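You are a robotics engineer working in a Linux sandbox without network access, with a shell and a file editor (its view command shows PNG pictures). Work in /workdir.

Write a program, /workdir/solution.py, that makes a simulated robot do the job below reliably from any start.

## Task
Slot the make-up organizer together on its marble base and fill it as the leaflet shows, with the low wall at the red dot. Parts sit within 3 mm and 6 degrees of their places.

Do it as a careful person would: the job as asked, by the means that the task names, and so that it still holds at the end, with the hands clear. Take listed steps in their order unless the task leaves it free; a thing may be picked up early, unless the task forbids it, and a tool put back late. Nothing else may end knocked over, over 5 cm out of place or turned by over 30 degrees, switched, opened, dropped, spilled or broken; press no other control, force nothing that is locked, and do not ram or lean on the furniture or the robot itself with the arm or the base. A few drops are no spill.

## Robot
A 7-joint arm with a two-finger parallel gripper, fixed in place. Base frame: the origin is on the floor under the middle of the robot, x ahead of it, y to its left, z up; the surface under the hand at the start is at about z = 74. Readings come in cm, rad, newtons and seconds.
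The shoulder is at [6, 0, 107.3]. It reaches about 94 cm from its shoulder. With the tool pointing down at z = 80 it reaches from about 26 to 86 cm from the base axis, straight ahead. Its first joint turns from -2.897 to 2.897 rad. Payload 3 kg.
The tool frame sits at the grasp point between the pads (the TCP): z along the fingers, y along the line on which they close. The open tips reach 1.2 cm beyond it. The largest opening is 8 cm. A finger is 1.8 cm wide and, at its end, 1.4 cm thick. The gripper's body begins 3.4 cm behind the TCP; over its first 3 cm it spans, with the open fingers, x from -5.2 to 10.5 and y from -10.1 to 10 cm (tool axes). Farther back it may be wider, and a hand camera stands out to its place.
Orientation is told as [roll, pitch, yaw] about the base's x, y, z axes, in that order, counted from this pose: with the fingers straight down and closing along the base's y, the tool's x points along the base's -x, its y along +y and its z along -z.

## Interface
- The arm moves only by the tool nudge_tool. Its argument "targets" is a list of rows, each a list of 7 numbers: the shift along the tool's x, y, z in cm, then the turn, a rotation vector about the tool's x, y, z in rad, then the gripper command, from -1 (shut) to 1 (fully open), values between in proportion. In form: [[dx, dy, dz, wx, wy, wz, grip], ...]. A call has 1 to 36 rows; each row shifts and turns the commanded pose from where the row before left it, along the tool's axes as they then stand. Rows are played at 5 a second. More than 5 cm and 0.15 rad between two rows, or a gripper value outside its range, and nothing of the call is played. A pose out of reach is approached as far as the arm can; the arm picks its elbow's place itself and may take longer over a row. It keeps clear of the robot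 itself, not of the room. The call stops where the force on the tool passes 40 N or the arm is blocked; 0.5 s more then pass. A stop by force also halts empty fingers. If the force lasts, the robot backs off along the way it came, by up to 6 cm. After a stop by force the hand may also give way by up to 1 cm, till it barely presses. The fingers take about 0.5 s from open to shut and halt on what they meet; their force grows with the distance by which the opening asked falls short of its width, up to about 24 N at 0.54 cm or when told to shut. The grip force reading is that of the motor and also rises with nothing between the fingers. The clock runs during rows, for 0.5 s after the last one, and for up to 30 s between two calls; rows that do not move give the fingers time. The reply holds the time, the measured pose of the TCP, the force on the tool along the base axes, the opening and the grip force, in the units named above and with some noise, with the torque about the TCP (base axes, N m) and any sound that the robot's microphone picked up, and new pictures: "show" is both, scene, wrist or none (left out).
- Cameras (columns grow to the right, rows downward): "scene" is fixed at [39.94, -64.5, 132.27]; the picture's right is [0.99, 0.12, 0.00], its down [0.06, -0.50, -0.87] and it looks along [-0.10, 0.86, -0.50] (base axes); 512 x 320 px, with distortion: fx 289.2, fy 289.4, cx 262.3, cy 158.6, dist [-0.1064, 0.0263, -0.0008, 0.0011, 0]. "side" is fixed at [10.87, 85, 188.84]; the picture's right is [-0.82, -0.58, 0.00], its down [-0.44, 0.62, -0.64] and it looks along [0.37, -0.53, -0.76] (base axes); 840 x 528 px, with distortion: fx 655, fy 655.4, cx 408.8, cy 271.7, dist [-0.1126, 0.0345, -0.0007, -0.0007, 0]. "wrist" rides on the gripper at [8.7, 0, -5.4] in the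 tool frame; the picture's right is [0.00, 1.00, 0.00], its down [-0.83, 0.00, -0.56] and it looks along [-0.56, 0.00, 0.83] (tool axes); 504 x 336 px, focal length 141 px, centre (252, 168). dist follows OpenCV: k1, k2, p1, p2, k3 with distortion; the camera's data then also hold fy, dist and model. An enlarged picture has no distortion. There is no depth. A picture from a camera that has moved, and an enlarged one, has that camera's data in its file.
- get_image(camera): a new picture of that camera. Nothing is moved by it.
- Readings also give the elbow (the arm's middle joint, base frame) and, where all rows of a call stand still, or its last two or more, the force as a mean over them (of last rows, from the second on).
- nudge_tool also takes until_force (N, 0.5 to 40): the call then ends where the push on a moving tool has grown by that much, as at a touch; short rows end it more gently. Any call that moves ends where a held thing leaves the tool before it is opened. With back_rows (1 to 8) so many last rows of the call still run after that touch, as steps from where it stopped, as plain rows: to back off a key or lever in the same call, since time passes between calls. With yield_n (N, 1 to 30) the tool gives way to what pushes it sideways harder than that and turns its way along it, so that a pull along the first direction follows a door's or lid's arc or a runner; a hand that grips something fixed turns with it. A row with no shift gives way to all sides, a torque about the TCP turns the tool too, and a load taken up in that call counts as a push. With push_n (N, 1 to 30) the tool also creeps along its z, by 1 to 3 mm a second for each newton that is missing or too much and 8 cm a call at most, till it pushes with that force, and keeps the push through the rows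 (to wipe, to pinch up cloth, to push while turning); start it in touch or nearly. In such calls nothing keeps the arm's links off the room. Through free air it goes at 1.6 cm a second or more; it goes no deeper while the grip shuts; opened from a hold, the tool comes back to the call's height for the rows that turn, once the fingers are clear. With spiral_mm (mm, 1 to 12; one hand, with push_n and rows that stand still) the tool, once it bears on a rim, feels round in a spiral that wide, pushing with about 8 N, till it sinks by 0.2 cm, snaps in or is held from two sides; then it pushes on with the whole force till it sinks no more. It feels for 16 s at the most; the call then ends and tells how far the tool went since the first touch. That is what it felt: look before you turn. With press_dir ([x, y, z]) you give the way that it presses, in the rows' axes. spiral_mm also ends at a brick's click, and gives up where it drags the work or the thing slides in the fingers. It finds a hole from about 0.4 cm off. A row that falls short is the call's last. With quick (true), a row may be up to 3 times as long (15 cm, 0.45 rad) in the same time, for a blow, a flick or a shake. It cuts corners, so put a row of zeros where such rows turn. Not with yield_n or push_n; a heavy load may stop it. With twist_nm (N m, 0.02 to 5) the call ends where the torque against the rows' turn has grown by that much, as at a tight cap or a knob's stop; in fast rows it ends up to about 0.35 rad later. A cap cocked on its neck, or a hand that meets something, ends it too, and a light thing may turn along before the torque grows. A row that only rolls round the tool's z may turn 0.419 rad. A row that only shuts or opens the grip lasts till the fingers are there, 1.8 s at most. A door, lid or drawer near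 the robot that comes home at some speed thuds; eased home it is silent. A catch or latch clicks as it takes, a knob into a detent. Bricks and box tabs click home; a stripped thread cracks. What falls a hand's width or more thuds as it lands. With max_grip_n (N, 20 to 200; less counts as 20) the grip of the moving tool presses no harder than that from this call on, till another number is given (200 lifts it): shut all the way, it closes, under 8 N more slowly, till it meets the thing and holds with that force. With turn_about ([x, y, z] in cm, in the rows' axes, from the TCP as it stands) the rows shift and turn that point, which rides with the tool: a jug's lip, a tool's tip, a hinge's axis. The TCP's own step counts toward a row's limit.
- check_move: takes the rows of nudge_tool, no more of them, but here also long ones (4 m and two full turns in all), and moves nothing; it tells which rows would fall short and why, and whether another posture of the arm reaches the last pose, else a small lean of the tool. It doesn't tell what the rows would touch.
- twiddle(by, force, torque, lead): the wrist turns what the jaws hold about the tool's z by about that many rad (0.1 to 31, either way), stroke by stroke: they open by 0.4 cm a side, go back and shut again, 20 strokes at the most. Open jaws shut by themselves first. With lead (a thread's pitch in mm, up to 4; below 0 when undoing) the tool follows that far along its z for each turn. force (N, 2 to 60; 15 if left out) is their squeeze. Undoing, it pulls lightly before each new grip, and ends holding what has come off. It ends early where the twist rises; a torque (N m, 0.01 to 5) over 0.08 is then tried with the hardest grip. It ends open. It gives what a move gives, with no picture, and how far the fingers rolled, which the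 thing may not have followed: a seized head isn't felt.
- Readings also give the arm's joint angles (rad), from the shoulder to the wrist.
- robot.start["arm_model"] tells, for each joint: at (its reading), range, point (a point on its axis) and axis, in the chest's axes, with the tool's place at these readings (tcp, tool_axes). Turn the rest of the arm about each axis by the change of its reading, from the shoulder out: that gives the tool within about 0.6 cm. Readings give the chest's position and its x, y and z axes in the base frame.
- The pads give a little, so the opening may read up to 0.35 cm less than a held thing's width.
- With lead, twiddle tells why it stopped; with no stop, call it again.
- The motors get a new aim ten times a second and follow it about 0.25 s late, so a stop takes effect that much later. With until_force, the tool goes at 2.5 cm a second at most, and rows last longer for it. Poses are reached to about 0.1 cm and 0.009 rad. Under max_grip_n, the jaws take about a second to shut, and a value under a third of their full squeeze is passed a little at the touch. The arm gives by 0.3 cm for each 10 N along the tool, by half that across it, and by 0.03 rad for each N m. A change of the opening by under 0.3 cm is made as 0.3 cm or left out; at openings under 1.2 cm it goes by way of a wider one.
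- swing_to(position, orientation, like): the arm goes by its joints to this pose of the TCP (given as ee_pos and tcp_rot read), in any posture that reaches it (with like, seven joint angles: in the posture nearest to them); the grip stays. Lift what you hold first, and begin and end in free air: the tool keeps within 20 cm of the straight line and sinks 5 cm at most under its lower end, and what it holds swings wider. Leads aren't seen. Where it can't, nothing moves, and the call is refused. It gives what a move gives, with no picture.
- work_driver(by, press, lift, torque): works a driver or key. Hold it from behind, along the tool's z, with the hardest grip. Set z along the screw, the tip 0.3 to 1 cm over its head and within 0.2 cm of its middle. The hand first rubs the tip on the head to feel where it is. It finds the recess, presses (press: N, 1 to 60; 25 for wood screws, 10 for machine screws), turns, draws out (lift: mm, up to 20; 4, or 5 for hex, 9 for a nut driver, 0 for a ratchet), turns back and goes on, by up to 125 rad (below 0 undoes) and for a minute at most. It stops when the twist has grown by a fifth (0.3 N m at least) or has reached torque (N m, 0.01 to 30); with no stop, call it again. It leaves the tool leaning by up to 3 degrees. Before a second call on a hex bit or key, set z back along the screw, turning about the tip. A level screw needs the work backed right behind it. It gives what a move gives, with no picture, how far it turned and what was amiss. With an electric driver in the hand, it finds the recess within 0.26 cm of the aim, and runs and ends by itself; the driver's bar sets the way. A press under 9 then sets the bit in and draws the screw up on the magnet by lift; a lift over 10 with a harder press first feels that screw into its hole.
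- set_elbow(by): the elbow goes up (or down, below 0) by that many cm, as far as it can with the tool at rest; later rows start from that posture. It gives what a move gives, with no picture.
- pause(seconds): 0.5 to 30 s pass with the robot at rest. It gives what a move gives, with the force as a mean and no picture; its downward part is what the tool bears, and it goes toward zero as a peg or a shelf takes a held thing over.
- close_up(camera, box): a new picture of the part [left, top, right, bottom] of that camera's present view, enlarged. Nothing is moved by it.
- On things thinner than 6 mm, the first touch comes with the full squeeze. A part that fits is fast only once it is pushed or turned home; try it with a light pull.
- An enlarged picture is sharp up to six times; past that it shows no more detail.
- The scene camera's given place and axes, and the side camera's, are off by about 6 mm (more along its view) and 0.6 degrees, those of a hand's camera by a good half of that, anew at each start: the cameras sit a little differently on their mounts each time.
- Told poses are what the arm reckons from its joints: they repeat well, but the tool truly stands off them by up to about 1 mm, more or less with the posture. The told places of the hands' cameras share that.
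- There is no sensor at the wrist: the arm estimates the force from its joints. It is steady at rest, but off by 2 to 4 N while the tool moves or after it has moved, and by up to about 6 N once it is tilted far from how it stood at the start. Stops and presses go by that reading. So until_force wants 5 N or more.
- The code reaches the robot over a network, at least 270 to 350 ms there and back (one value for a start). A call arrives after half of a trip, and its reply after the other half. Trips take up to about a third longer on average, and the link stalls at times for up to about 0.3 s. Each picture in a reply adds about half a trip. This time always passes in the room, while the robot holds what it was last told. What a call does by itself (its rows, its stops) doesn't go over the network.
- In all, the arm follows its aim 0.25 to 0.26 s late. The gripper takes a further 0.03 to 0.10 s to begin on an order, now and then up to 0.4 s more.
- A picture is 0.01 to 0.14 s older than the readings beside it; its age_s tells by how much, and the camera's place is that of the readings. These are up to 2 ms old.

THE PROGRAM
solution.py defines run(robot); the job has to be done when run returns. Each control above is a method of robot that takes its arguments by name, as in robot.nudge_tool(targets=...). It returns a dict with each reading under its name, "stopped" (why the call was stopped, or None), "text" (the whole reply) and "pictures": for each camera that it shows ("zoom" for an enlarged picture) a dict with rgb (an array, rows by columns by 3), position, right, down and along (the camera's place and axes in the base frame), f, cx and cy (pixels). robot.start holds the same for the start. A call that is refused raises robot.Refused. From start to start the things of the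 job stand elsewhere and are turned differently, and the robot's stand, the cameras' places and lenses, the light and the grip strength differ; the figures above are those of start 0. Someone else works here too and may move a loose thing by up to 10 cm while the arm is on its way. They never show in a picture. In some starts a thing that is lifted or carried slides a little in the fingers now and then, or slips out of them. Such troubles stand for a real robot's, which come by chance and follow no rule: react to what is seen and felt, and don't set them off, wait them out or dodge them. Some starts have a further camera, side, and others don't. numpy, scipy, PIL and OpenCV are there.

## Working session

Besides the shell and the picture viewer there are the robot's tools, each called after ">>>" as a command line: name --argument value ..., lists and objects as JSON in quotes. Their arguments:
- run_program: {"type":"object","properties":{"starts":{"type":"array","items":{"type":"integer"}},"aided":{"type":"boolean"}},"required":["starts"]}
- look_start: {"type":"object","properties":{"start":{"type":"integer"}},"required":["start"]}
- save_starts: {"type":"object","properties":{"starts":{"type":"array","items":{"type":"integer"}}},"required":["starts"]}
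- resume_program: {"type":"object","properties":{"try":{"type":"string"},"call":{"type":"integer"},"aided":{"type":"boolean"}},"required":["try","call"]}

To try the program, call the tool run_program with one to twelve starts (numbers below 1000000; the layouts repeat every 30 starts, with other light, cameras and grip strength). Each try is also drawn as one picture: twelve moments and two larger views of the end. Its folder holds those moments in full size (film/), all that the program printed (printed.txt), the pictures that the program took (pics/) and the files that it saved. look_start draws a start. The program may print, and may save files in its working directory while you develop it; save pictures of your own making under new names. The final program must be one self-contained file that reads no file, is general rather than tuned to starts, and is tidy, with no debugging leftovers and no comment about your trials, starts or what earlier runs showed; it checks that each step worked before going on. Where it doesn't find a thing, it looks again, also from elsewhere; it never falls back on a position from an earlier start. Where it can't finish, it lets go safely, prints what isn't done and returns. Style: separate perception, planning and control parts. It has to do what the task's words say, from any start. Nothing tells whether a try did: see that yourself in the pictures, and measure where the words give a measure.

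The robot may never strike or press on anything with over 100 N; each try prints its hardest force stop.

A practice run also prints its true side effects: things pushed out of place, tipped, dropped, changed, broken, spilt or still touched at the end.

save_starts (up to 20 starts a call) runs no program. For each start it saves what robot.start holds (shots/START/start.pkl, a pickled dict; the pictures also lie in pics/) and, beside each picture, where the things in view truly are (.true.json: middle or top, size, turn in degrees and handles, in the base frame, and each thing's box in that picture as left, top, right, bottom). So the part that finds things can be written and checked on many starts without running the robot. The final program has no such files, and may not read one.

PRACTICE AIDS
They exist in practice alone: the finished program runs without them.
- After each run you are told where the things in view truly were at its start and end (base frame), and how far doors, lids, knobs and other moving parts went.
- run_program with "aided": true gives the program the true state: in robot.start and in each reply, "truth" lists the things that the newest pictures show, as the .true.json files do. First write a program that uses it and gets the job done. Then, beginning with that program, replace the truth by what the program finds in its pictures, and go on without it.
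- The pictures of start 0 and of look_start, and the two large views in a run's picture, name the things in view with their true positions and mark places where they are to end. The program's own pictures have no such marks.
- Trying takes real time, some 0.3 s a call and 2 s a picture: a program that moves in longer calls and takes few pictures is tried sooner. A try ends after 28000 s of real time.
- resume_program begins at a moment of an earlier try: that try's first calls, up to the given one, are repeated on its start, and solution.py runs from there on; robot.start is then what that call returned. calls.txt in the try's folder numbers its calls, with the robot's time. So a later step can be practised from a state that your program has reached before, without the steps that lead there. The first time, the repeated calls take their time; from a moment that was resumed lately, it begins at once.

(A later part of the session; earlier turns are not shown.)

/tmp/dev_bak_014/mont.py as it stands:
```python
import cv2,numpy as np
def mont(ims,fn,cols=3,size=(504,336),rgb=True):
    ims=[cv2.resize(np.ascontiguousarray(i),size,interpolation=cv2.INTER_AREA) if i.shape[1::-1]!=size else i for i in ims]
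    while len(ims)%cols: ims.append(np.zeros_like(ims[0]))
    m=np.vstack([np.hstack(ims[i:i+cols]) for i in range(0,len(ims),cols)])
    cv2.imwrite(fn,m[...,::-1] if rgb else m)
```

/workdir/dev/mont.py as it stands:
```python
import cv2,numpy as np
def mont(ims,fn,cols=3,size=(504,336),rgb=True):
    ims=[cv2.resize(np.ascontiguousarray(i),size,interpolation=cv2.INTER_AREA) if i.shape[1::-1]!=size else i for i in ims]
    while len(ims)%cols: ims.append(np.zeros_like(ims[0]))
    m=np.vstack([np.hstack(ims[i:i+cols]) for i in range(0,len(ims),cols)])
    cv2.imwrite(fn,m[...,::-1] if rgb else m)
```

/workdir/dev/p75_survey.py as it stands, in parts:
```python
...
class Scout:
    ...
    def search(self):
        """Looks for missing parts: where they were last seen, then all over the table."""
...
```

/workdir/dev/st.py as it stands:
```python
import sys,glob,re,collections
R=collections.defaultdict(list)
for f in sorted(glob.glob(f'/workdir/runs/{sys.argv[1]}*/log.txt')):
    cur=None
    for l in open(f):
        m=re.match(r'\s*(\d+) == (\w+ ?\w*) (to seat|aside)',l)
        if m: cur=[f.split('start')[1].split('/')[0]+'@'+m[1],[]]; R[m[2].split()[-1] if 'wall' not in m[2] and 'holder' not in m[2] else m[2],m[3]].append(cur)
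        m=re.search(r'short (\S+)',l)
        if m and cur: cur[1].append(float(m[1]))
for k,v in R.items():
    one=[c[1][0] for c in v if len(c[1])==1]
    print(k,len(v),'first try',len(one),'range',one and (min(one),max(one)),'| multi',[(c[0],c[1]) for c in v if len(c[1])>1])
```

View /workdir/pics/a.png

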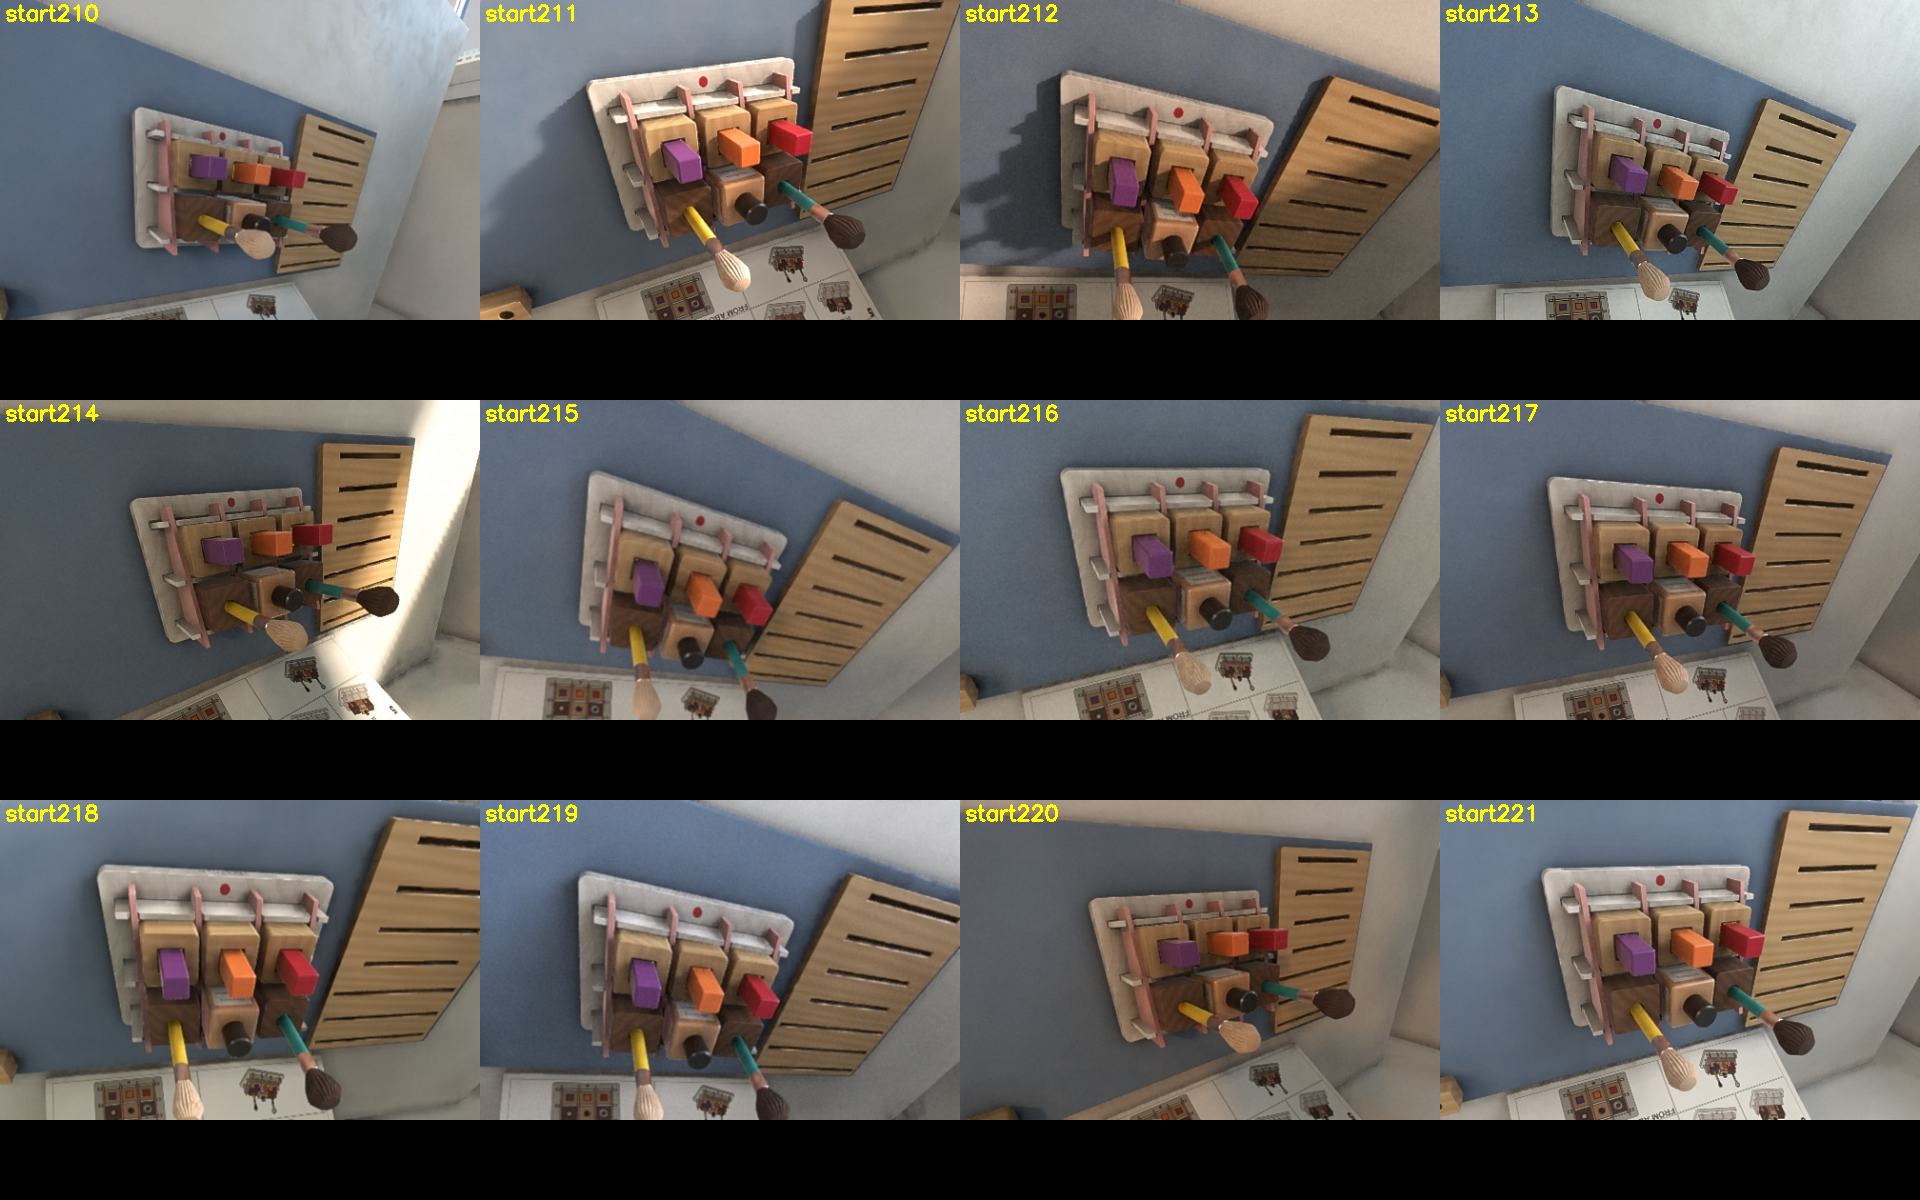

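```bash
cd /workdir; for n in 214 215 218 219 220; do echo "#### $n"; grep -B7 -A7 TROUBLE runs/022_start$n/log.txt | cut -c1-190; done; python3 dev/st.py 022 | tail -20
```

```text
#### 214
 741 == teal brush aside  from [ 77.103 -26.91   84.803] to [37.304 39.36  74.835] pad [-0.86  0.    3.15] tilts 60 27 cost 2.4 3.0
 747   pre c0.74 e0.60 [ 0.067 -0.059 -0.255  0.005  0.004 -0.   ]
 751   grip 2.3 43.2 [-0.9  1.1  2. ] 0
 760   review dark holder c0.93 e0.80 [ 0.015  0.006  0.032 -0.005  0.008 -0.015]
 760   review pale holder c0.93 e0.82 [-0.007  0.002 -0.031 -0.     0.005  0.007]
 760   review red lipstick c0.92 e0.82 [-0.01  -0.002  0.045 -0.004  0.004 -0.011]
 761   review teal brush c0.91 e0.82 [-0.03  -0.03  -1.861  0.009  0.002 -0.344]
 761 TROUBLE the teal brush could not be gripped
 767   blockers ['teal brush']
 772 == teal brush aside  from [ 77.14  -26.999  82.688] to [37.304 39.36  74.835] pad [-0.812  0.     3.212] tilts 45 42 cost 1.4 4.1
 777   pre c0.98 e0.71 [ 0.13  -0.001 -0.089  0.003  0.003  0.   ]
 780   grip 1.17 43.1 [0.1 1.  0.6] 0
 792   held firm 31.0 [ 0.041  0.    -0.057  0.021] slid 33.4 [-0.042  0.003 -0.01   0.042]
 797     down [-0.02  -0.05   0.382] [0.2 0.  0.1]
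 799     down [-0.03  -0.04   0.112] [0.1 0.3 0.7]
--
 891   review pale holder c0.99 e0.82 [-4.342  3.611  0.022 -0.002  0.004  0.115]
 891   review pale holder c0.83 e0.81 [-0.041 -0.037 -0.069 -0.    -0.006  0.007]
 891   review purple lipstick c0.82 e0.87 [-0.028 -0.025  0.076 -0.001 -0.003 -0.004]
 891   review teal brush c0.97 e0.71 [ 0.032  0.049  0.196  0.    -0.005 -0.004]
 900   review pale holder c0.98 e0.82 [ 0.026 -0.028  0.005 -0.002 -0.009 -0.001]
 900   review purple lipstick c0.88 e0.87 [-0.01   0.051 -0.003 -0.018  0.001 -0.022]
 900   review teal brush c0.93 e0.69 [ 0.024  0.022 -0.043 -0.01   0.008  0.006]
 900 TROUBLE the pale holder seems to have been moved
 901 == pale holder to seat  from [67.809 -9.585 77.349] to [60.891 11.558 79.18 ] pad [0.039 0.    2.297] tilts 8 8 cost 0.0 1.0
 905   pre c0.88 e0.92 [ 0.063  0.049  0.037  0.006  0.005 -0.006]
 909   grip 4.74 43.0 [-0.9  1.2  0. ] 0
 926   held firm 29.4 [-0.036 -0.099 -0.031  0.004] slid 29.6 [-0.038 -0.102 -0.031  0.004]
 928   assembly 0.64 [ 0.093  0.026 -0.003 -0.001 -0.001  0.003]
 932     down [0.02  0.01  3.478] [ 0.3 -0.9  1.1]
 934 stopped stopped in row 8: the force on the tool changed by as much as was asked; the commanded pose now lies on the row's line, as far along as the tool got [-0.1  0.1  0.4]
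#### 215
 783   done c1.00 e0.81 [ 0.082  0.007 -0.043 -0.005 -0.002  0.004]
 783 == pale holder to seat  from [ 58.905 -24.486  76.674] to [60.874 15.493 79.286] pad [0.039 0.    2.297] tilts 7 8 cost 0.0 1.0
 788   pre c0.98 e0.84 [ 0.033 -0.06  -0.026 -0.01   0.008 -0.   ]
 790   grip 0.0 16.3 [-1.6  1.6  0.3] 0
 799   review pale holder c0.98 e0.80 [-6.6   -0.642  0.063  0.005  0.003  0.014]
 799   review teal brush c0.89 e0.76 [ 0.052  0.04  -0.07  -0.003 -0.003 -0.002]
 799   review red lipstick c0.92 e0.83 [-0.028  0.005  0.015  0.011 -0.002  0.008]
 799 TROUBLE the pale holder could not be gripped
 799 == pale holder to seat  from [87.992 -7.023 76.671] to [60.874 15.493 79.286] pad [1.539 0.    2.697] tilts 8 8 cost 4.9 0.1
 805   pre c0.98 e0.90 [ 0.031 -0.034 -0.049  0.005 -0.001  0.007]
 810   grip 4.76 23.3 [-1.6  1.4 -1. ] 0
 820   held firm 31.3 [ 0.038  0.004 -0.019 -0.006] slid 31.9 [ 0.042  0.005 -0.022 -0.009]
 821   assembly 0.58 [ 0.087 -0.017 -0.077 -0.002 -0.     0.005]
 825     down [-0.03  -0.01   3.958] [-0.6  0.3 -1. ]
 828     down [ 0.02  -0.02   0.348] [-0.9  1.  -1. ]
#### 218
1033   done c0.78 e0.77 [ 0.089  0.122  0.125  0.003 -0.005  0.001]
1037 == yellow brush to seat  from [ 77.06  -20.892  82.585] to [66.27   0.518 87.359] pad [ 0.212  0.    -0.788] tilts 45 45 cost 1.3 1.3
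1043   pre c0.81 e0.88 [ 0.038 -0.143  0.279 -0.004  0.001  0.   ]
1046   grip 1.08 36.0 [2.1 2.  2.1] 0
1060   held firm 46.9 [ 0.117 -0.038  0.26  -0.004] slid 47.2 [ 0.04  -0.036  0.329 -0.003]
1063   assembly 0.57 [-0.002 -0.037  0.077  0.001  0.004 -0.001]
1063   host c0.89 e0.71 [-0.03  -0.023  0.061  0.001  0.004  0.003]
1063 TROUBLE the yellow brush has shifted too far in the fingers
1069     down [0.    0.    1.776] [0.2 0.1 1.1]
1070     down [0.02  0.    0.306] [-0.9  0.4  1.6]
1074     down [ 0.04  -0.02   0.296] [-1.6  1.2  7.1]
1077   lost yellow brush [ 40.977 -34.789  81.31 ]
1087   review dark holder c0.95 e0.70 [-0.07  -0.031  0.061  0.01   0.003 -0.005]
1088   review bottle c0.70 e0.66 [ 0.029 -0.083  0.094  0.008  0.004  0.014]
1088   review red lipstick c0.88 e0.84 [ 0.038 -0.113  0.057  0.017  0.022  0.005]
#### 219
 664   pre c0.92 e0.90 [ 0.025 -0.011 -0.109 -0.01  -0.006  0.002]
 666   grip 0.0 30.6 [ 1.1 -1.2  0.8] 0
 681   review bottle c0.91 e0.71 [-0.005  0.048  0.038 -0.001 -0.006  0.01 ]
 681   review pale holder c0.99 e0.82 [-0.007  0.009  0.013 -0.004 -0.005  0.007]
 681   review dark holder c0.05 e0.00 [0.    0.    0.    3.004 0.921 0.002]
 681   lost dark holder [37.202 -0.225 77.547]
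 682   review purple lipstick c0.83 e0.78 [ 0.004  0.027  0.022 -0.005 -0.004 -0.031]
 682 TROUBLE the dark holder could not be gripped
 691   review bottle c0.91 e0.68 [ 0.007  0.004 -0.024  0.005 -0.004 -0.002]
 691   review pale holder c0.97 e0.76 [-0.038  0.032  0.047  0.007  0.001 -0.004]
 691   review orange lipstick c0.81 e0.82 [-0.019  0.075 -0.037 -0.012  0.011 -0.004]
 692   review purple lipstick c0.81 e0.75 [-0.008  0.004 -0.017  0.012  0.005  0.023]
 693   found dark holder [35.99  -9.942 77.551] tilt 0 c0.81 e0.82
 702   review bottle c0.92 e0.70 [-0.003 -0.027 -0.005 -0.002 -0.004  0.   ]
 703   review pale holder c0.98 e0.78 [ 0.044 -0.031 -0.065 -0.008 -0.006  0.012]
#### 220
 707   done c0.90 e0.90 [ 0.037  0.024 -0.122 -0.002 -0.003 -0.002]
 709 == dark holder to seat  from [ 81.508 -34.468  78.306] to [71.444  0.468 80.148] pad [-1.65  0.    3.16] tilts 37 30 cost 2.1 0.6
 717   pre c0.91 e0.20 [-0.097  0.154  0.104  3.1    0.471  0.042]
 725   review dark holder c0.94 e0.81 [-0.174  0.272 -0.126 -0.074 -0.034 -0.032]
 725   review pale holder c0.89 e0.80 [-0.078  0.051 -0.169 -0.004  0.003  0.013]
 725   review yellow brush c0.91 e0.73 [-0.088  0.011 -0.068  0.001 -0.004 -0.001]
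 725   review teal brush c0.97 e0.75 [-0.087  0.03  -0.151 -0.009  0.032 -0.005]
 725 TROUBLE the dark holder isn't as it was
 727 == dark holder to seat  from [ 81.334 -34.196  78.18 ] to [71.444  0.468 80.148] pad [-1.65  0.    3.16] tilts 36 30 cost 1.1 0.6
 731   pre c0.99 e0.87 [ 0.045  0.054 -0.078  0.001  0.009 -0.002]
 736   grip 4.76 39.1 [-0.4  1.3  0.5] 0
 749   held firm 22.3 [-0.022  0.044 -0.002 -0.   ] slid 23.2 [-0.008  0.042 -0.053 -0.017]
 751   assembly 0.71 [-0.028  0.007 -0.025  0.001  0.     0.001]
 757     down [-0.01  -0.08   5.382] [ 0.9 -0.8  0.4]
 763     down [-0.03  -0.06   0.322] [ 0.9  0.5 -0.6]
--
 809   short 0.02 drop 0.0
 812   done c0.81 e0.68 [ 0.037 -0.027  0.039 -0.003  0.001  0.   ]
 814 == pale holder to seat  from [ 67.639 -28.681  77.372] to [65.882 11.434 79.117] pad [0.039 0.    2.297] tilts 7 8 cost 0.0 1.0
 818   pre c0.98 e0.89 [ 0.006 -0.097 -0.     0.002  0.012 -0.004]
 824   grip 4.76 39.3 [0.2 0.9 0.1] 0
 825 stopped stopped in row 5: the held thing left the tool; the commanded pose is now the measured one [-0.7  0.5  0.3]
 825   lost pale holder [ 67.643 -28.832  79.873]
 825 TROUBLE the pale holder slipped out of the fingers
 833   review pale holder c0.94 e0.82 [-0.097  0.063 -0.133 -0.014  0.005 -0.01 ]
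 833   review yellow brush c0.92 e0.69 [ 0.004  0.018  0.062 -0.002 -0.001  0.002]
 833   review teal brush c0.94 e0.71 [ 0.07   0.028  0.1    0.    -0.016 -0.003]
 833   review orange lipstick c0.71 e0.75 [-0.097 -0.086  0.145  0.016  0.021 -0.003]
 833   review purple lipstick c0.90 e0.83 [-0.045 -0.111  0.037  0.015 -0.013  0.09 ]
 834   found pale holder [ 67.895 -28.722  77.427] tilt 1 c0.91 e0.81
 840   review pale holder c0.91 e0.75 [-0.038 -0.009  0.065 -0.002 -0.006  0.003]
('tall wall', 'to seat') 12 first try 12 range (-0.3, 0.09) | multi []
('medium wall', 'to seat') 13 first try 11 range (-0.3, 0.13) | multi [('211@382', [0.65, -0.3])]
('low wall', 'to seat') 12 first try 10 range (-0.3, 0.04) | multi [('212@377', [0.56, -0.01]), ('221@365', [0.56, 0.35, 0.35, 0.17])]
('pink wall', 'to seat') 51 first try 48 range (-0.5, 0.09) | multi []
('dark holder', 'to seat') 27 first try 24 range (-0.47, 0.08) | multi []
('bottle', 'to seat') 12 first try 12 range (-0.03, 0.16) | multi []
('pale holder', 'to seat') 39 first try 27 range (-0.05, 0.06) | multi [('210@777', [3.16, 3.69, 3.0, 1.56, 0.06]), ('210@959', [1.73, 1.8, -0.01]), ('212@777', [3.75, -0.01]), ('212@861', [2.39, 2.39, -0.01]), ('213@867', [2.93, -0.02]), ('214@901', [1.97, -0.03]), ('215@854', [2.4, -0.02]), ('217@846', [2.41, 2.42, -0.01]), ('220@1008', [0.6, -0.04])]
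('pale holder', 'aside') 2 first try 2 range (-0.3, 0.1) | multi []
('lipstick', 'to seat') 37 first try 36 range (-0.5, 0.15) | multi []
('brush', 'to seat') 25 first try 23 range (-0.3, 0.21) | multi [('212@1056', [3.81, 3.82, 3.81, 3.94, 3.82, 3.84, 3.81, 3.8, 3.8, 3.84, 3.89, 3.39, -0.08])]
('brush', 'aside') 13 first try 12 range (-0.31, 0.17) | multi []
('dark holder', 'aside') 1 first try 1 range (-0.3, -0.3) | multi []
('bottle', 'aside') 1 first try 1 range (0.1, 0.1) | multi []
('lipstick', 'aside') 2 first try 2 range (-0.3, -0.3) | multi []
```

```bash
cd /workdir; awk '$1>=1050 && $1<=1400' runs/022_start212/log.txt | grep -v "down\|stopped" | cut -c1-170 | head -70; ls runs/022_start212/ | grep -E "hover|held" | tail -60 | tr '\n' ' '; cat dev/mv.py
```

```text
1051   done c1.00 e0.95 [ 0.009  0.058  0.032 -0.001 -0.002  0.   ]
1056 == teal brush to seat  from [ 82.051 -16.997  82.604] to [71.305 21.419 87.382] pad [ 0.212  0.    -0.788] tilts 45 45 cost 1.3 1.3
1062   pre c0.79 e0.86 [ 0.118 -0.1    0.048 -0.004 -0.003  0.001]
1066   grip 1.12 34.7 [-0.1 -0.3  2.3] 0
1069   refused [-0.572  0.511  0.251  1.628  0.794  0.941  1.391] [ 0.61   0.759 -0.153  1.154 -0.575  1.637 -1.008]
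1080   held firm -9.6 [-0.035 -0.007 -0.044  0.002] slid 3.3 [-0.014  0.089 -0.064 -0.112]
1087   held firm 3.0 [ 0.004  0.007 -0.003 -0.   ] slid 2.9 [0.289 0.014 0.343 0.073]
1090   assembly 0.49 [ 0.086 -0.099  0.127 -0.001 -0.001  0.003]
1090   host c0.00 e0.00 [ 0.069 -0.086  0.121 -0.001 -0.001  0.003]
1095   short 3.81 drop 0.0
1100   held firm -0.7 [-0.04   0.039 -0.001  0.002] slid 1.5 [0.025 0.061 0.555 0.073]
1102   assembly 0.50 [ 0.04  -0.131  0.084 -0.002  0.     0.007]
1102   host c0.00 e0.00 [ 0.005 -0.104  0.07  -0.002  0.     0.007]
1107   short 3.82 drop 0.0
1113   held firm -0.1 [ 0.015 -0.028 -0.029  0.001] slid 2.0 [0.098 0.018 0.465 0.075]
1115   assembly 0.50 [ 0.058 -0.128  0.091 -0.003 -0.     0.005]
1115   host c0.00 e0.00 [ 0.029 -0.105  0.077 -0.003 -0.     0.005]
1120   short 3.81 drop 0.0
1125   held firm -0.7 [-0.019  0.009  0.012  0.   ] slid 1.5 [-0.624  0.074 -0.146 -0.077]
1127   assembly 0.50 [ 0.058 -0.12   0.077 -0.002 -0.     0.006]
1127   host c0.00 e0.00 [ 0.023 -0.095  0.066 -0.002 -0.     0.006]
1133   short 3.94 drop 0.0
1138   held firm -0.4 [ 0.005  0.001 -0.01   0.   ] slid 1.9 [-0.607  0.053 -0.151 -0.078]
1140   assembly 0.50 [ 0.077 -0.117  0.09  -0.002 -0.     0.005]
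1140   host c0.00 e0.00 [ 0.046 -0.094  0.078 -0.002 -0.     0.005]
1145   short 3.82 drop 0.0
1150   held firm -0.7 [ 0.003  0.011  0.001 -0.   ] slid 2.3 [-0.626  0.079 -0.04  -0.083]
1152   assembly 0.49 [ 0.079 -0.12   0.086 -0.002  0.     0.004]
1152   host c0.00 e0.00 [ 0.057 -0.1    0.072 -0.002  0.     0.004]
1158   short 3.84 drop 0.0
1165   held firm -0.4 [ 0.015 -0.013 -0.006 -0.   ] slid 2.2 [-0.578  0.042 -0.165 -0.076]
1166   assembly 0.50 [ 0.079 -0.13   0.084 -0.002 -0.     0.006]
1167   host c0.00 e0.00 [ 0.043 -0.105  0.072 -0.002 -0.     0.006]
1171   short 3.81 drop 0.0
1175   held firm -0.1 [-0.006  0.017  0.028 -0.002] slid 1.2 [-0.539  0.077 -0.098 -0.078]
1177   assembly 0.50 [ 0.057 -0.112  0.088 -0.002  0.     0.006]
1177   host c0.00 e0.00 [ 0.024 -0.088  0.076 -0.002  0.     0.006]
1182   short 3.80 drop 0.0
1186   held firm 0.1 [-0.004 -0.012 -0.028  0.002] slid 2.3 [0.139 0.065 0.493 0.074]
1188   assembly 0.49 [ 0.076 -0.108  0.093 -0.002  0.     0.005]
1188   host c0.00 e0.00 [ 0.051 -0.088  0.082 -0.002  0.     0.005]
1192   short 3.80 drop 0.0
1197   held firm -0.5 [ 0.021 -0.022 -0.001 -0.001] slid 2.2 [-0.559  0.042 -0.139 -0.079]
1198   assembly 0.50 [ 0.074 -0.151  0.116 -0.002  0.     0.005]
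1198   host c0.00 e0.00 [ 0.048 -0.129  0.102 -0.002  0.     0.005]
1203   short 3.84 drop 0.0
1208   held firm -0.2 [ 0.023 -0.     0.021 -0.003] slid 2.1 [-0.582  0.065 -0.188 -0.075]
1209   assembly 0.50 [ 0.064 -0.14   0.049 -0.001  0.001  0.007]
1209   host c0.00 e0.00 [ 0.032 -0.117  0.04  -0.001  0.001  0.007]
1214   short 3.89 drop 0.0
1220   held firm -0.4 [-0.01  -0.009  0.022 -0.001] slid 2.9 [-0.621  0.073 -0.147 -0.074]
1224   held firm 3.1 [ 0.005 -0.    -0.003 -0.   ] slid 2.9 [0.37  0.028 0.298 0.076]
1226   assembly 0.50 [ 0.067 -0.131  0.074 -0.002 -0.     0.007]
1226   host c0.00 e0.00 [ 0.031 -0.105  0.064 -0.002 -0.     0.007]
1234   short 3.39 drop 0.0
1238   held firm 2.7 [-0.015  0.009 -0.     0.002] slid 7.9 [0.617 0.011 0.626 0.154]
1242   held firm 6.9 [0.002 0.002 0.006 0.002] slid 8.2 [-0.037 -0.013  0.188  0.006]
1244   assembly 0.49 [ 0.087 -0.114  0.087 -0.002  0.     0.004]
1244   host c0.00 e0.00 [ 0.064 -0.094  0.074 -0.002  0.     0.004]
1263   short -0.08 drop 0.0
1266   done c0.70 e0.20 [-0.05   0.038 -0.026 -0.003  0.008  0.   ]
1274   review bottle c0.74 e0.57 [ 0.049  0.028  0.074 -0.003 -0.001 -0.005]
1274   review red lipstick c0.92 e0.81 [ 0.002 -0.011  0.089 -0.011 -0.006  0.009]
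1274   review orange lipstick c0.98 e0.72 [-0.02   0.046  0.087 -0.013 -0.002 -0.006]
1274   review teal brush c0.95 e0.64 [-0.23   0.003  0.061 -0.003  0.008  0.001]
1275 == yellow brush to seat  from [ 82.019 -10.992  82.655] to [71.263 10.419 87.382] pad [ 0.212  0.    -0.788] tilts 45 45 cost 1.4 1.3
1280   pre c0.75 e0.73 [ 0.139 -0.129  0.206 -0.002  0.005 -0.001]
1284   grip 1.12 34.3 [-1.  -0.2  1.6] 0
1292   held firm 35.1 [0.141 0.001 0.158 0.   ] slid 37.0 [-0.001 -0.011  0.29   0.002]
1294   assembly 0.49 [0.077 0.097 0.151 0.001 0.003 0.005]
v075_held.jpg v076_hover.jpg v077_hover.jpg v078_held.jpg v079_hover.jpg v080_hover.jpg v083_held.jpg v084_hover.jpg v085_hover.jpg v088_held.jpg v089_hover.jpg v090_hover.jpg v093_held.jpg v094_hover.jpg v095_hover.jpg v098_held.jpg v099_held.jpg v100_hover.jpg v101_hover.jpg v102_held.jpg v103_hover.jpg v104_hover.jpg v105_held.jpg v106_hover.jpg v107_hover.jpg v108_held.jpg v109_hover.jpg v110_hover.jpg v111_held.jpg v112_hover.jpg v113_hover.jpg v114_held.jpg v115_hover.jpg v116_hover.jpg v117_held.jpg v118_hover.jpg v119_hover.jpg v120_held.jpg v121_hover.jpg v122_hover.jpg v123_held.jpg v124_hover.jpg v125_hover.jpg v126_held.jpg v127_hover.jpg v128_hover.jpg v129_held.jpg v130_hover.jpg v131_hover.jpg v132_held.jpg v133_held.jpg v134_hover.jpg v135_hover.jpg v136_held.jpg v137_held.jpg v138_hover.jpg v139_hover.jpg v145_held.jpg v146_hover.jpg v147_hover.jpg import sys,glob,cv2
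sys.path.insert(0,'/workdir/dev')
from mont import mont
d=sorted(glob.glob(f'/workdir/runs/{sys.argv[1]}*'))[-1]; F=sorted(glob.glob(d+'/v*.jpg'))
sel=[]
for a in sys.argv[2:]:
    if '-' in a: i,j=map(int,a.split('-')); sel+=F[i:j+1]
    elif a.isdigit(): sel.append(F[int(a)])
    else: sel+=[f for f in F if a in f.split('/')[-1]]
sel=sel[:16]; n=len(sel)
mont([cv2.imread(f) for f in sel],'/workdir/pics/a.png',cols=2 if n<5 else 3 if n<10 else 4,size=(504,336) if n<10 else (378,252),rgb=False)
```

```bash
cd /workdir; python3 dev/mv.py 022_start212 97 98 99 100 101 137 138 139 140
```

```text
(no output)
```

View /workdir/pics/a.png

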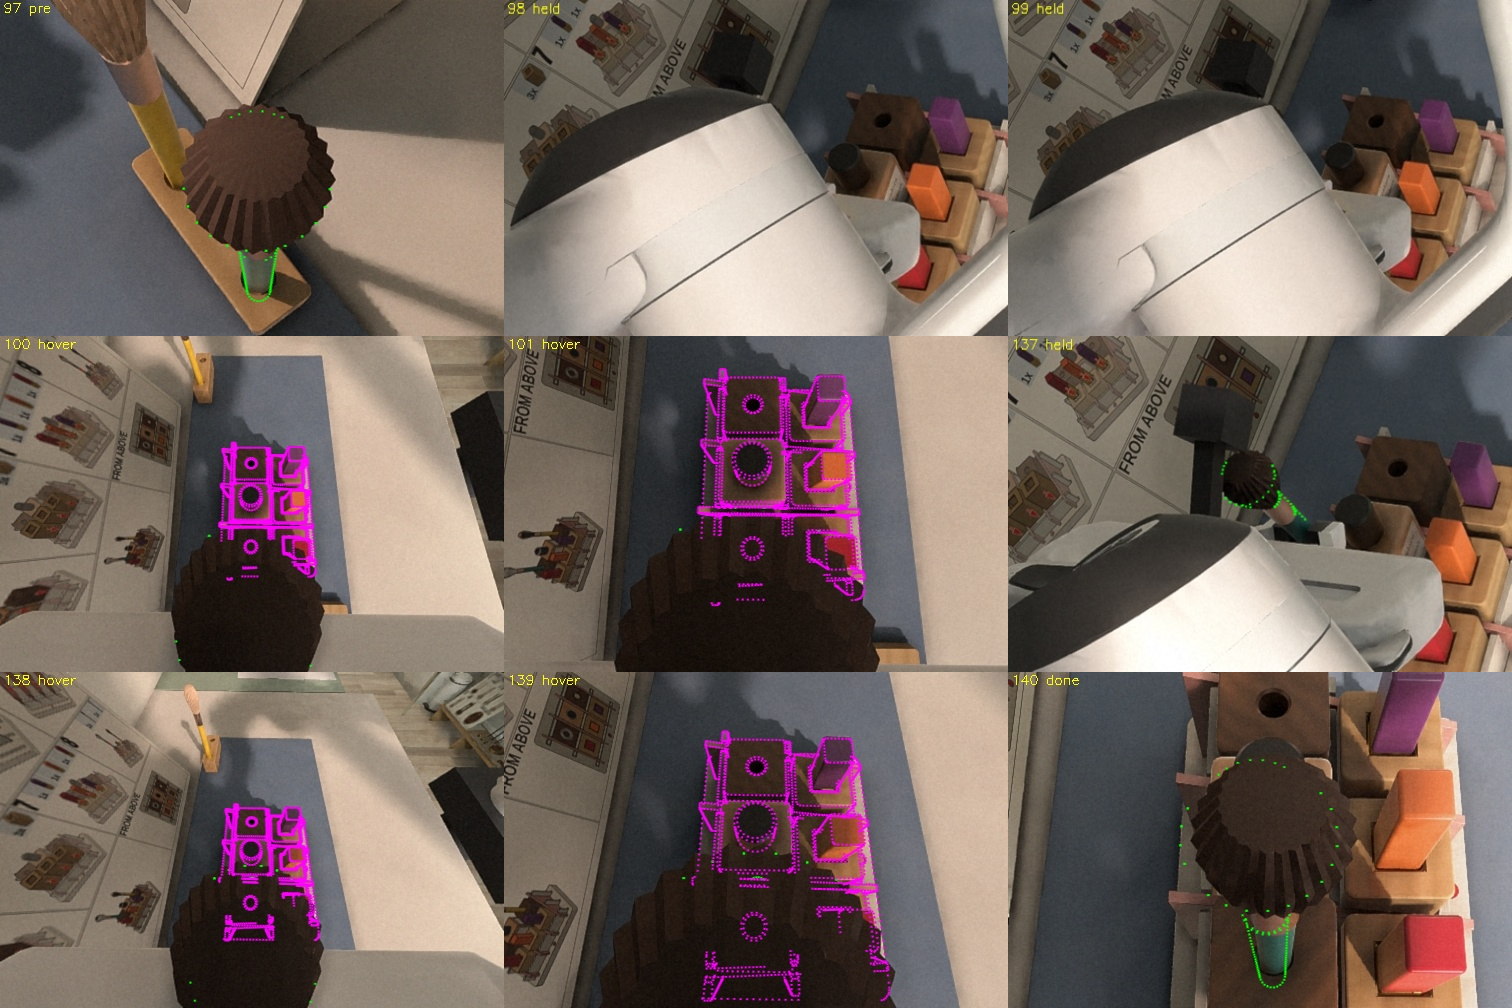

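```bash
cd /workdir; cat > dev/t47.py <<'EOF'
import glob,re,sys
for f in sorted(glob.glob('/workdir/runs/02[12]_start*/log.txt')+glob.glob('/workdir/runs/018_start*/log.txt')):
    L=open(f).read().split('\n'); cur=None
    for l in L:
        if ' == ' in l:
            if cur and cur[1]: print(f.split('/')[-2][-8:],cur[0],cur[1][:2],cur[2])
            cur=None
            if sys.argv[1] in l and 'to seat' in l: cur=[l.split()[2]+' '+re.sub(r'\s+',' ',l[l.index('pad'):]),[],[]]
        elif cur and 'held firm' in l: m=re.search(r'firm (\S+) .* slid (\S+)',l); cur[1].append((float(m[1]),float(m[2])))
        elif cur and 'short' in l and 'stopped' not in l: cur[2].append(float(l.split()[2]))
    if cur and cur[1]: print(f.split('/')[-2][-8:],cur[0],cur[1][:2],cur[2])
EOF
python3 dev/t47.py brush | sort -k2,7 | cut -c1-150
```

```text
start150 teal pad [ 0.212 0. -0.788] tilts 45 45 cost 1.3 1.3 [(32.3, 37.0)] [0.15]
start153 teal pad [ 0.212 0. -0.788] tilts 44 45 cost 1.3 1.4 [(17.6, 18.1)] [-0.48]
start155 teal pad [ 0.212 0. -0.788] tilts 45 45 cost 1.3 1.3 [(13.3, 14.5)] [-0.28]
start158 teal pad [ 0.212 0. -0.788] tilts 45 45 cost 1.4 1.3 [(1.3, 2.2)] [0.2]
start165 teal pad [ 0.212 0. -0.788] tilts 45 45 cost 1.3 1.3 [(19.8, 20.6)] [0.17]
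start168 teal pad [ 0.212 0. -0.788] tilts 45 45 cost 1.4 1.3 [(-5.6, 34.9), (31.7, 32.0)] [3.83, 0.2]
start171 teal pad [ 0.212 0. -0.788] tilts 45 45 cost 1.4 1.3 [(18.5, 18.6)] [0.17]
start183 teal pad [ 0.212 0. -0.788] tilts 45 45 cost 1.4 1.3 [(43.4, 44.1)] [0.06]
start192 teal pad [ 0.212 0. -0.788] tilts 45 45 cost 1.3 1.3 [(43.8, 43.5)] [-0.3]
start204 teal pad [ 0.212 0. -0.788] tilts 45 45 cost 1.4 1.3 [(37.2, 38.7)] [0.15]
start206 teal pad [ 0.212 0. -0.788] tilts 45 45 cost 1.3 1.3 [(36.1, 39.4)] [0.07]
start207 teal pad [ 0.212 0. -0.788] tilts 45 45 cost 1.4 1.3 [(13.5, 14.4)] [0.63]
start208 teal pad [ 0.212 0. -0.788] tilts 45 45 cost 1.4 1.2 [(26.3, 26.3)] [0.02]
start209 teal pad [ 0.212 0. -0.788] tilts 45 45 cost 1.4 1.3 [(31.5, 35.1)] [0.4]
start210 teal pad [ 0.212 0. -0.788] tilts 45 45 cost 1.3 1.3 [(31.2, 32.2)] [0.2]
start212 teal pad [ 0.212 0. -0.788] tilts 45 45 cost 1.3 1.3 [(-9.6, 3.3), (3.0, 2.9)] [3.81, 3.82, 3.81, 3.94, 3.82, 3.84, 3.81, 3.8, 3.8, 3.84, 3.8
start213 teal pad [ 0.212 0. -0.788] tilts 45 45 cost 1.4 1.3 [(24.1, 34.1), (32.5, 32.5)] [-0.23]
start215 teal pad [ 0.212 0. -0.788] tilts 45 45 cost 1.3 1.3 [(43.2, 43.9)] [0.11]
start217 teal pad [ 0.212 0. -0.788] tilts 46 45 cost 1.4 1.3 [(36.5, 38.4)] [0.09]
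start218 teal pad [ 0.212 0. -0.788] tilts 45 45 cost 1.4 1.3 [(13.0, 14.9)] [0.19]
start151 teal pad [-0.86 0. 3.15] tilts 27 60 cost 0.6 2.3 [(31.2, 31.2)] [0.02]
start154 teal pad [-0.86 0. 3.15] tilts 27 60 cost 0.9 2.3 [(29.4, 28.8)] [-0.0]
start160 teal pad [-0.86 0. 3.15] tilts 26 60 cost 0.5 2.4 [(34.9, 35.1)] [0.02]
start181 teal pad [-0.86 0. 3.15] tilts 27 60 cost 0.5 2.3 [(29.0, 29.6)] [0.03]
start186 teal pad [-0.86 0. 3.15] tilts 26 60 cost 0.5 2.4 [(31.2, 31.5)] [0.06]
start194 teal pad [-0.86 0. 3.15] tilts 26 60 cost 0.6 2.4 [(49.9, 50.9)] [0.02]
start211 teal pad [-0.86 0. 3.15] tilts 27 60 cost 0.7 2.3 [(44.2, 43.5)] [0.03]
start214 teal pad [-0.86 0. 3.15] tilts 27 60 cost 0.6 2.3 [(28.1, 29.0)] [0.03]
start216 teal pad [-0.86 0. 3.15] tilts 26 60 cost 0.5 2.4 [(34.0, 34.4)] [0.07]
start219 teal pad [-0.86 0. 3.15] tilts 26 60 cost 0.6 2.4 [(43.6, 44.4)] [0.01]
start220 teal pad [-0.86 0. 3.15] tilts 26 60 cost 0.6 2.4 [(40.5, 42.3)] [0.1]
start221 teal pad [-0.86 0. 3.15] tilts 26 60 cost 0.6 2.3 [(38.8, 41.0)] [0.03]
start150 yellow pad [ 0.212 0. -0.788] tilts 45 45 cost 1.3 1.3 [(5.5, 29.7), (30.1, 30.2)] [0.21]
start153 yellow pad [ 0.212 0. -0.788] tilts 45 45 cost 1.3 1.3 [(36.2, 36.1), (37.8, 38.0)] [3.73, 0.01]
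start155 yellow pad [ 0.212 0. -0.788] tilts 46 45 cost 1.4 1.3 [(41.7, 42.5)] [-0.09]
start158 yellow pad [ 0.212 0. -0.788] tilts 45 45 cost 1.3 1.3 [(44.7, 45.3)] [0.03]
start165 yellow pad [ 0.212 0. -0.788] tilts 45 45 cost 1.3 1.3 [(43.7, 43.8)] [0.05]
start168 yellow pad [ 0.212 0. -0.788] tilts 45 45 cost 1.4 1.2 [(41.2, 42.8)] [-0.05]
start171 yellow pad [ 0.212 0. -0.788] tilts 45 45 cost 1.3 1.2 [(40.9, 40.5)] [-0.0]
start183 yellow pad [ 0.212 0. -0.788] tilts 45 45 cost 1.4 1.3 [(10.9, 36.5), (33.5, 33.8)] [-0.09]
start192 yellow pad [ 0.212 0. -0.788] tilts 45 45 cost 1.2 1.2 [(24.4, 40.9), (40.5, 41.5)] [-0.03]
start192 yellow pad [ 0.212 0. -0.788] tilts 45 45 cost 1.4 1.2 [(39.8, 41.2)] []
start204 yellow pad [ 0.212 0. -0.788] tilts 45 45 cost 1.4 1.2 [(40.0, 43.3)] [0.12]
start208 yellow pad [ 0.212 0. -0.788] tilts 45 45 cost 1.4 1.3 [(44.0, 43.2)] [-0.07]
start209 yellow pad [ 0.212 0. -0.788] tilts 45 45 cost 1.3 1.3 [(42.7, 42.9)] [-0.17]
start210 yellow pad [ 0.212 0. -0.788] tilts 45 45 cost 1.4 1.3 [(34.1, 35.2)] [0.21]
start212 yellow pad [ 0.212 0. -0.788] tilts 45 45 cost 1.4 1.3 [(35.1, 37.0)] [0.17]
start213 yellow pad [ 0.212 0. -0.788] tilts 45 45 cost 1.4 1.3 [(30.2, 32.0)] [0.13]
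start215 yellow pad [ 0.212 0. -0.788] tilts 45 45 cost 1.3 1.3 [(33.2, 35.6)] [0.18]
start217 yellow pad [ 0.212 0. -0.788] tilts 46 45 cost 1.4 1.2 [(40.6, 43.0)] [0.13]
start218 yellow pad [ 0.212 0. -0.788] tilts 45 45 cost 1.2 1.3 [(48.1, 48.4)] [0.02]
start218 yellow pad [ 0.212 0. -0.788] tilts 45 45 cost 1.3 1.3 [(46.9, 47.2)] []
start151 yellow pad [-0.838 0. 3.183] tilts 35 52 cost 1.0 1.7 [(28.5, 28.4)] [-0.3]
start154 yellow pad [-0.838 0. 3.183] tilts 35 52 cost 1.1 1.7 [(26.8, 26.5)] [0.03]
start160 yellow pad [-0.838 0. 3.183] tilts 35 52 cost 0.9 1.8 [(31.0, 32.1)] [-0.01]
start181 yellow pad [-0.838 0. 3.183] tilts 35 52 cost 0.8 1.7 [(19.4, 20.2)] [0.01]
start186 yellow pad [-0.838 0. 3.183] tilts 35 52 cost 1.3 1.8 [(23.8, 23.7)] [0.08]
start194 yellow pad [-0.838 0. 3.183] tilts 35 52 cost 1.1 1.8 [(45.1, 45.1)] [0.17]
start206 yellow pad [-0.838 0. 3.183] tilts 36 52 cost 1.1 1.7 [(32.9, 33.3)] [0.08]
start207 yellow pad [-0.838 0. 3.183] tilts 35 52 cost 1.0 1.8 [(43.2, 45.2)] [0.05]
start211 yellow pad [-0.838 0. 3.183] tilts 35 53 cost 0.9 1.7 [(44.2, 43.3)] [0.02]
start214 yellow pad [-0.838 0. 3.183] tilts 35 53 cost 1.2 1.7 [(24.2, 23.4)] [-0.06]
start216 yellow pad [-0.838 0. 3.183] tilts 35 52 cost 1.2 1.8 [(26.4, 26.1)] [-0.3]
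start219 yellow pad [-0.838 0. 3.183] tilts 35 52 cost 1.2 1.8 [(43.4, 45.8)] [0.07]
start220 yellow pad [-0.838 0. 3.183] tilts 35 52 cost 1.0 1.8 [(44.0, 44.6)] [-0.3]
start221 yellow pad [-0.838 0. 3.183] tilts 35 52 cost 1.1 1.7 [(4.2, 33.4), (35.9, 23.9)] [0.06]
```

```bash
cd /workdir/dev; sed -n 135,367p p20_shapes.py | grep -n "def brush_shape" -A32; sed -n 135,367p p20_shapes.py | grep -n "def finger_boxes" -A50 | head -70
```

```text
188:def brush_shape(colour, head_radius):
189-    shape = Shape([1.2, 1.2, 15], 0.4)
190-    shape.prism(circle(0.58), -7.5, 2.0)
191-    shape.prism(circle(0.63), 2.0, 4.0)
192-    shape.prism(circle(0.6), 4.0, 6.4, top_outline=circle(head_radius))
193-    shape.prism(circle(head_radius), 6.4, 7.5, top_outline=circle(head_radius * 0.55))
194-    shape.block([-0.5, -0.5, -7.5], [0.5, 0.5, 2.0], colour, grain=0.5)
195-    shape.fill(Boxes.spanning([-0.6, -0.6, 2.0], [0.6, 0.6, 4.8]))
196-    head = np.array([0.9 * head_radius] * 2)
197-    shape.fill(Boxes.spanning([*-head, 4.8], [*head, 7.5]))
198-    return shape
199-
200-
201-def finger_shape(opening):
202-    """The lines of the fingers that show sharply in the wrist camera."""
203-    shape = Shape([1.8, opening + 2.9, 1.8], 0.06)
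204-    for side, line in itertools.product((1, -1), (((0.985, -0.45), (0.985, 0.8)),
205-                                                  ((1.465, -0.45), (1.465, 0.8)),
206-                                                  ((0.4, 1.1), (1.3, 1.1)))):
207-        shape.edge(*(np.array([0.9, side * (opening / 2 + y), z]) for y, z in line), X, X)
208-    return shape
209-
210-
211-def finger_boxes(opening):
212-    """The pads, shanks and roots of both fingers, in the tool's frame."""
213-    boxes = Boxes()
214-    for side in (1, -1):
215-        for width, inner, outer, back, front in ((0.9, 0, 1.45, -0.6, 1.2),
216-                                                 (1.0, 1.0, 2.0, -1.4, -0.6),
217-                                                 (1.05, 1.0, 2.55, -3.4, -1.4)):
218-            boxes += Boxes.spanning([-width, side * (opening / 2 + inner), back],
219-                                    [width, side * (opening / 2 + outer), front])
220-    return boxes
211:def finger_boxes(opening):
212-    """The pads, shanks and roots of both fingers, in the tool's frame."""
213-    boxes = Boxes()
214-    for side in (1, -1):
215-        for width, inner, outer, back, front in ((0.9, 0, 1.45, -0.6, 1.2),
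216-                                                 (1.0, 1.0, 2.0, -1.4, -0.6),
217-                                                 (1.05, 1.0, 2.55, -3.4, -1.4)):
218-            boxes += Boxes.spanning([-width, side * (opening / 2 + inner), back],
219-                                    [width, side * (opening / 2 + outer), front])
220-    return boxes
221-
222-
223-HAND_BODY = (Boxes.spanning([-2.0, -10.1, -6.0], [2.0, 10.1, -3.4])
224-             + Boxes.spanning([-3.0, -10.3, -11.3], [3.0, 10.3, -6.0])
225-             + Boxes.spanning([-5.3, -1.7, -8.4], [-2.0, 1.7, -4.7])
226-             + Boxes.spanning([-3.4, -9.0, -15.6], [3.4, 4.5, -11.3])
227-             + Boxes.spanning([-1.5, 4.5, -13.0], [1.5, 10.3, -11.3]))
228-HAND_CAMERA = (Boxes([9.25, 0, -6.85], turn(-Y * 0.593), [1.35, 1.35, 1.35])
229-               + Boxes([5.6, 0, -8.9], turn(-Y * 0.4), [3.0, 0.5, 0.5]))
230-
231-
232-def hand_boxes(opening):
233-    return finger_boxes(opening) + HAND_BODY + HAND_CAMERA
```

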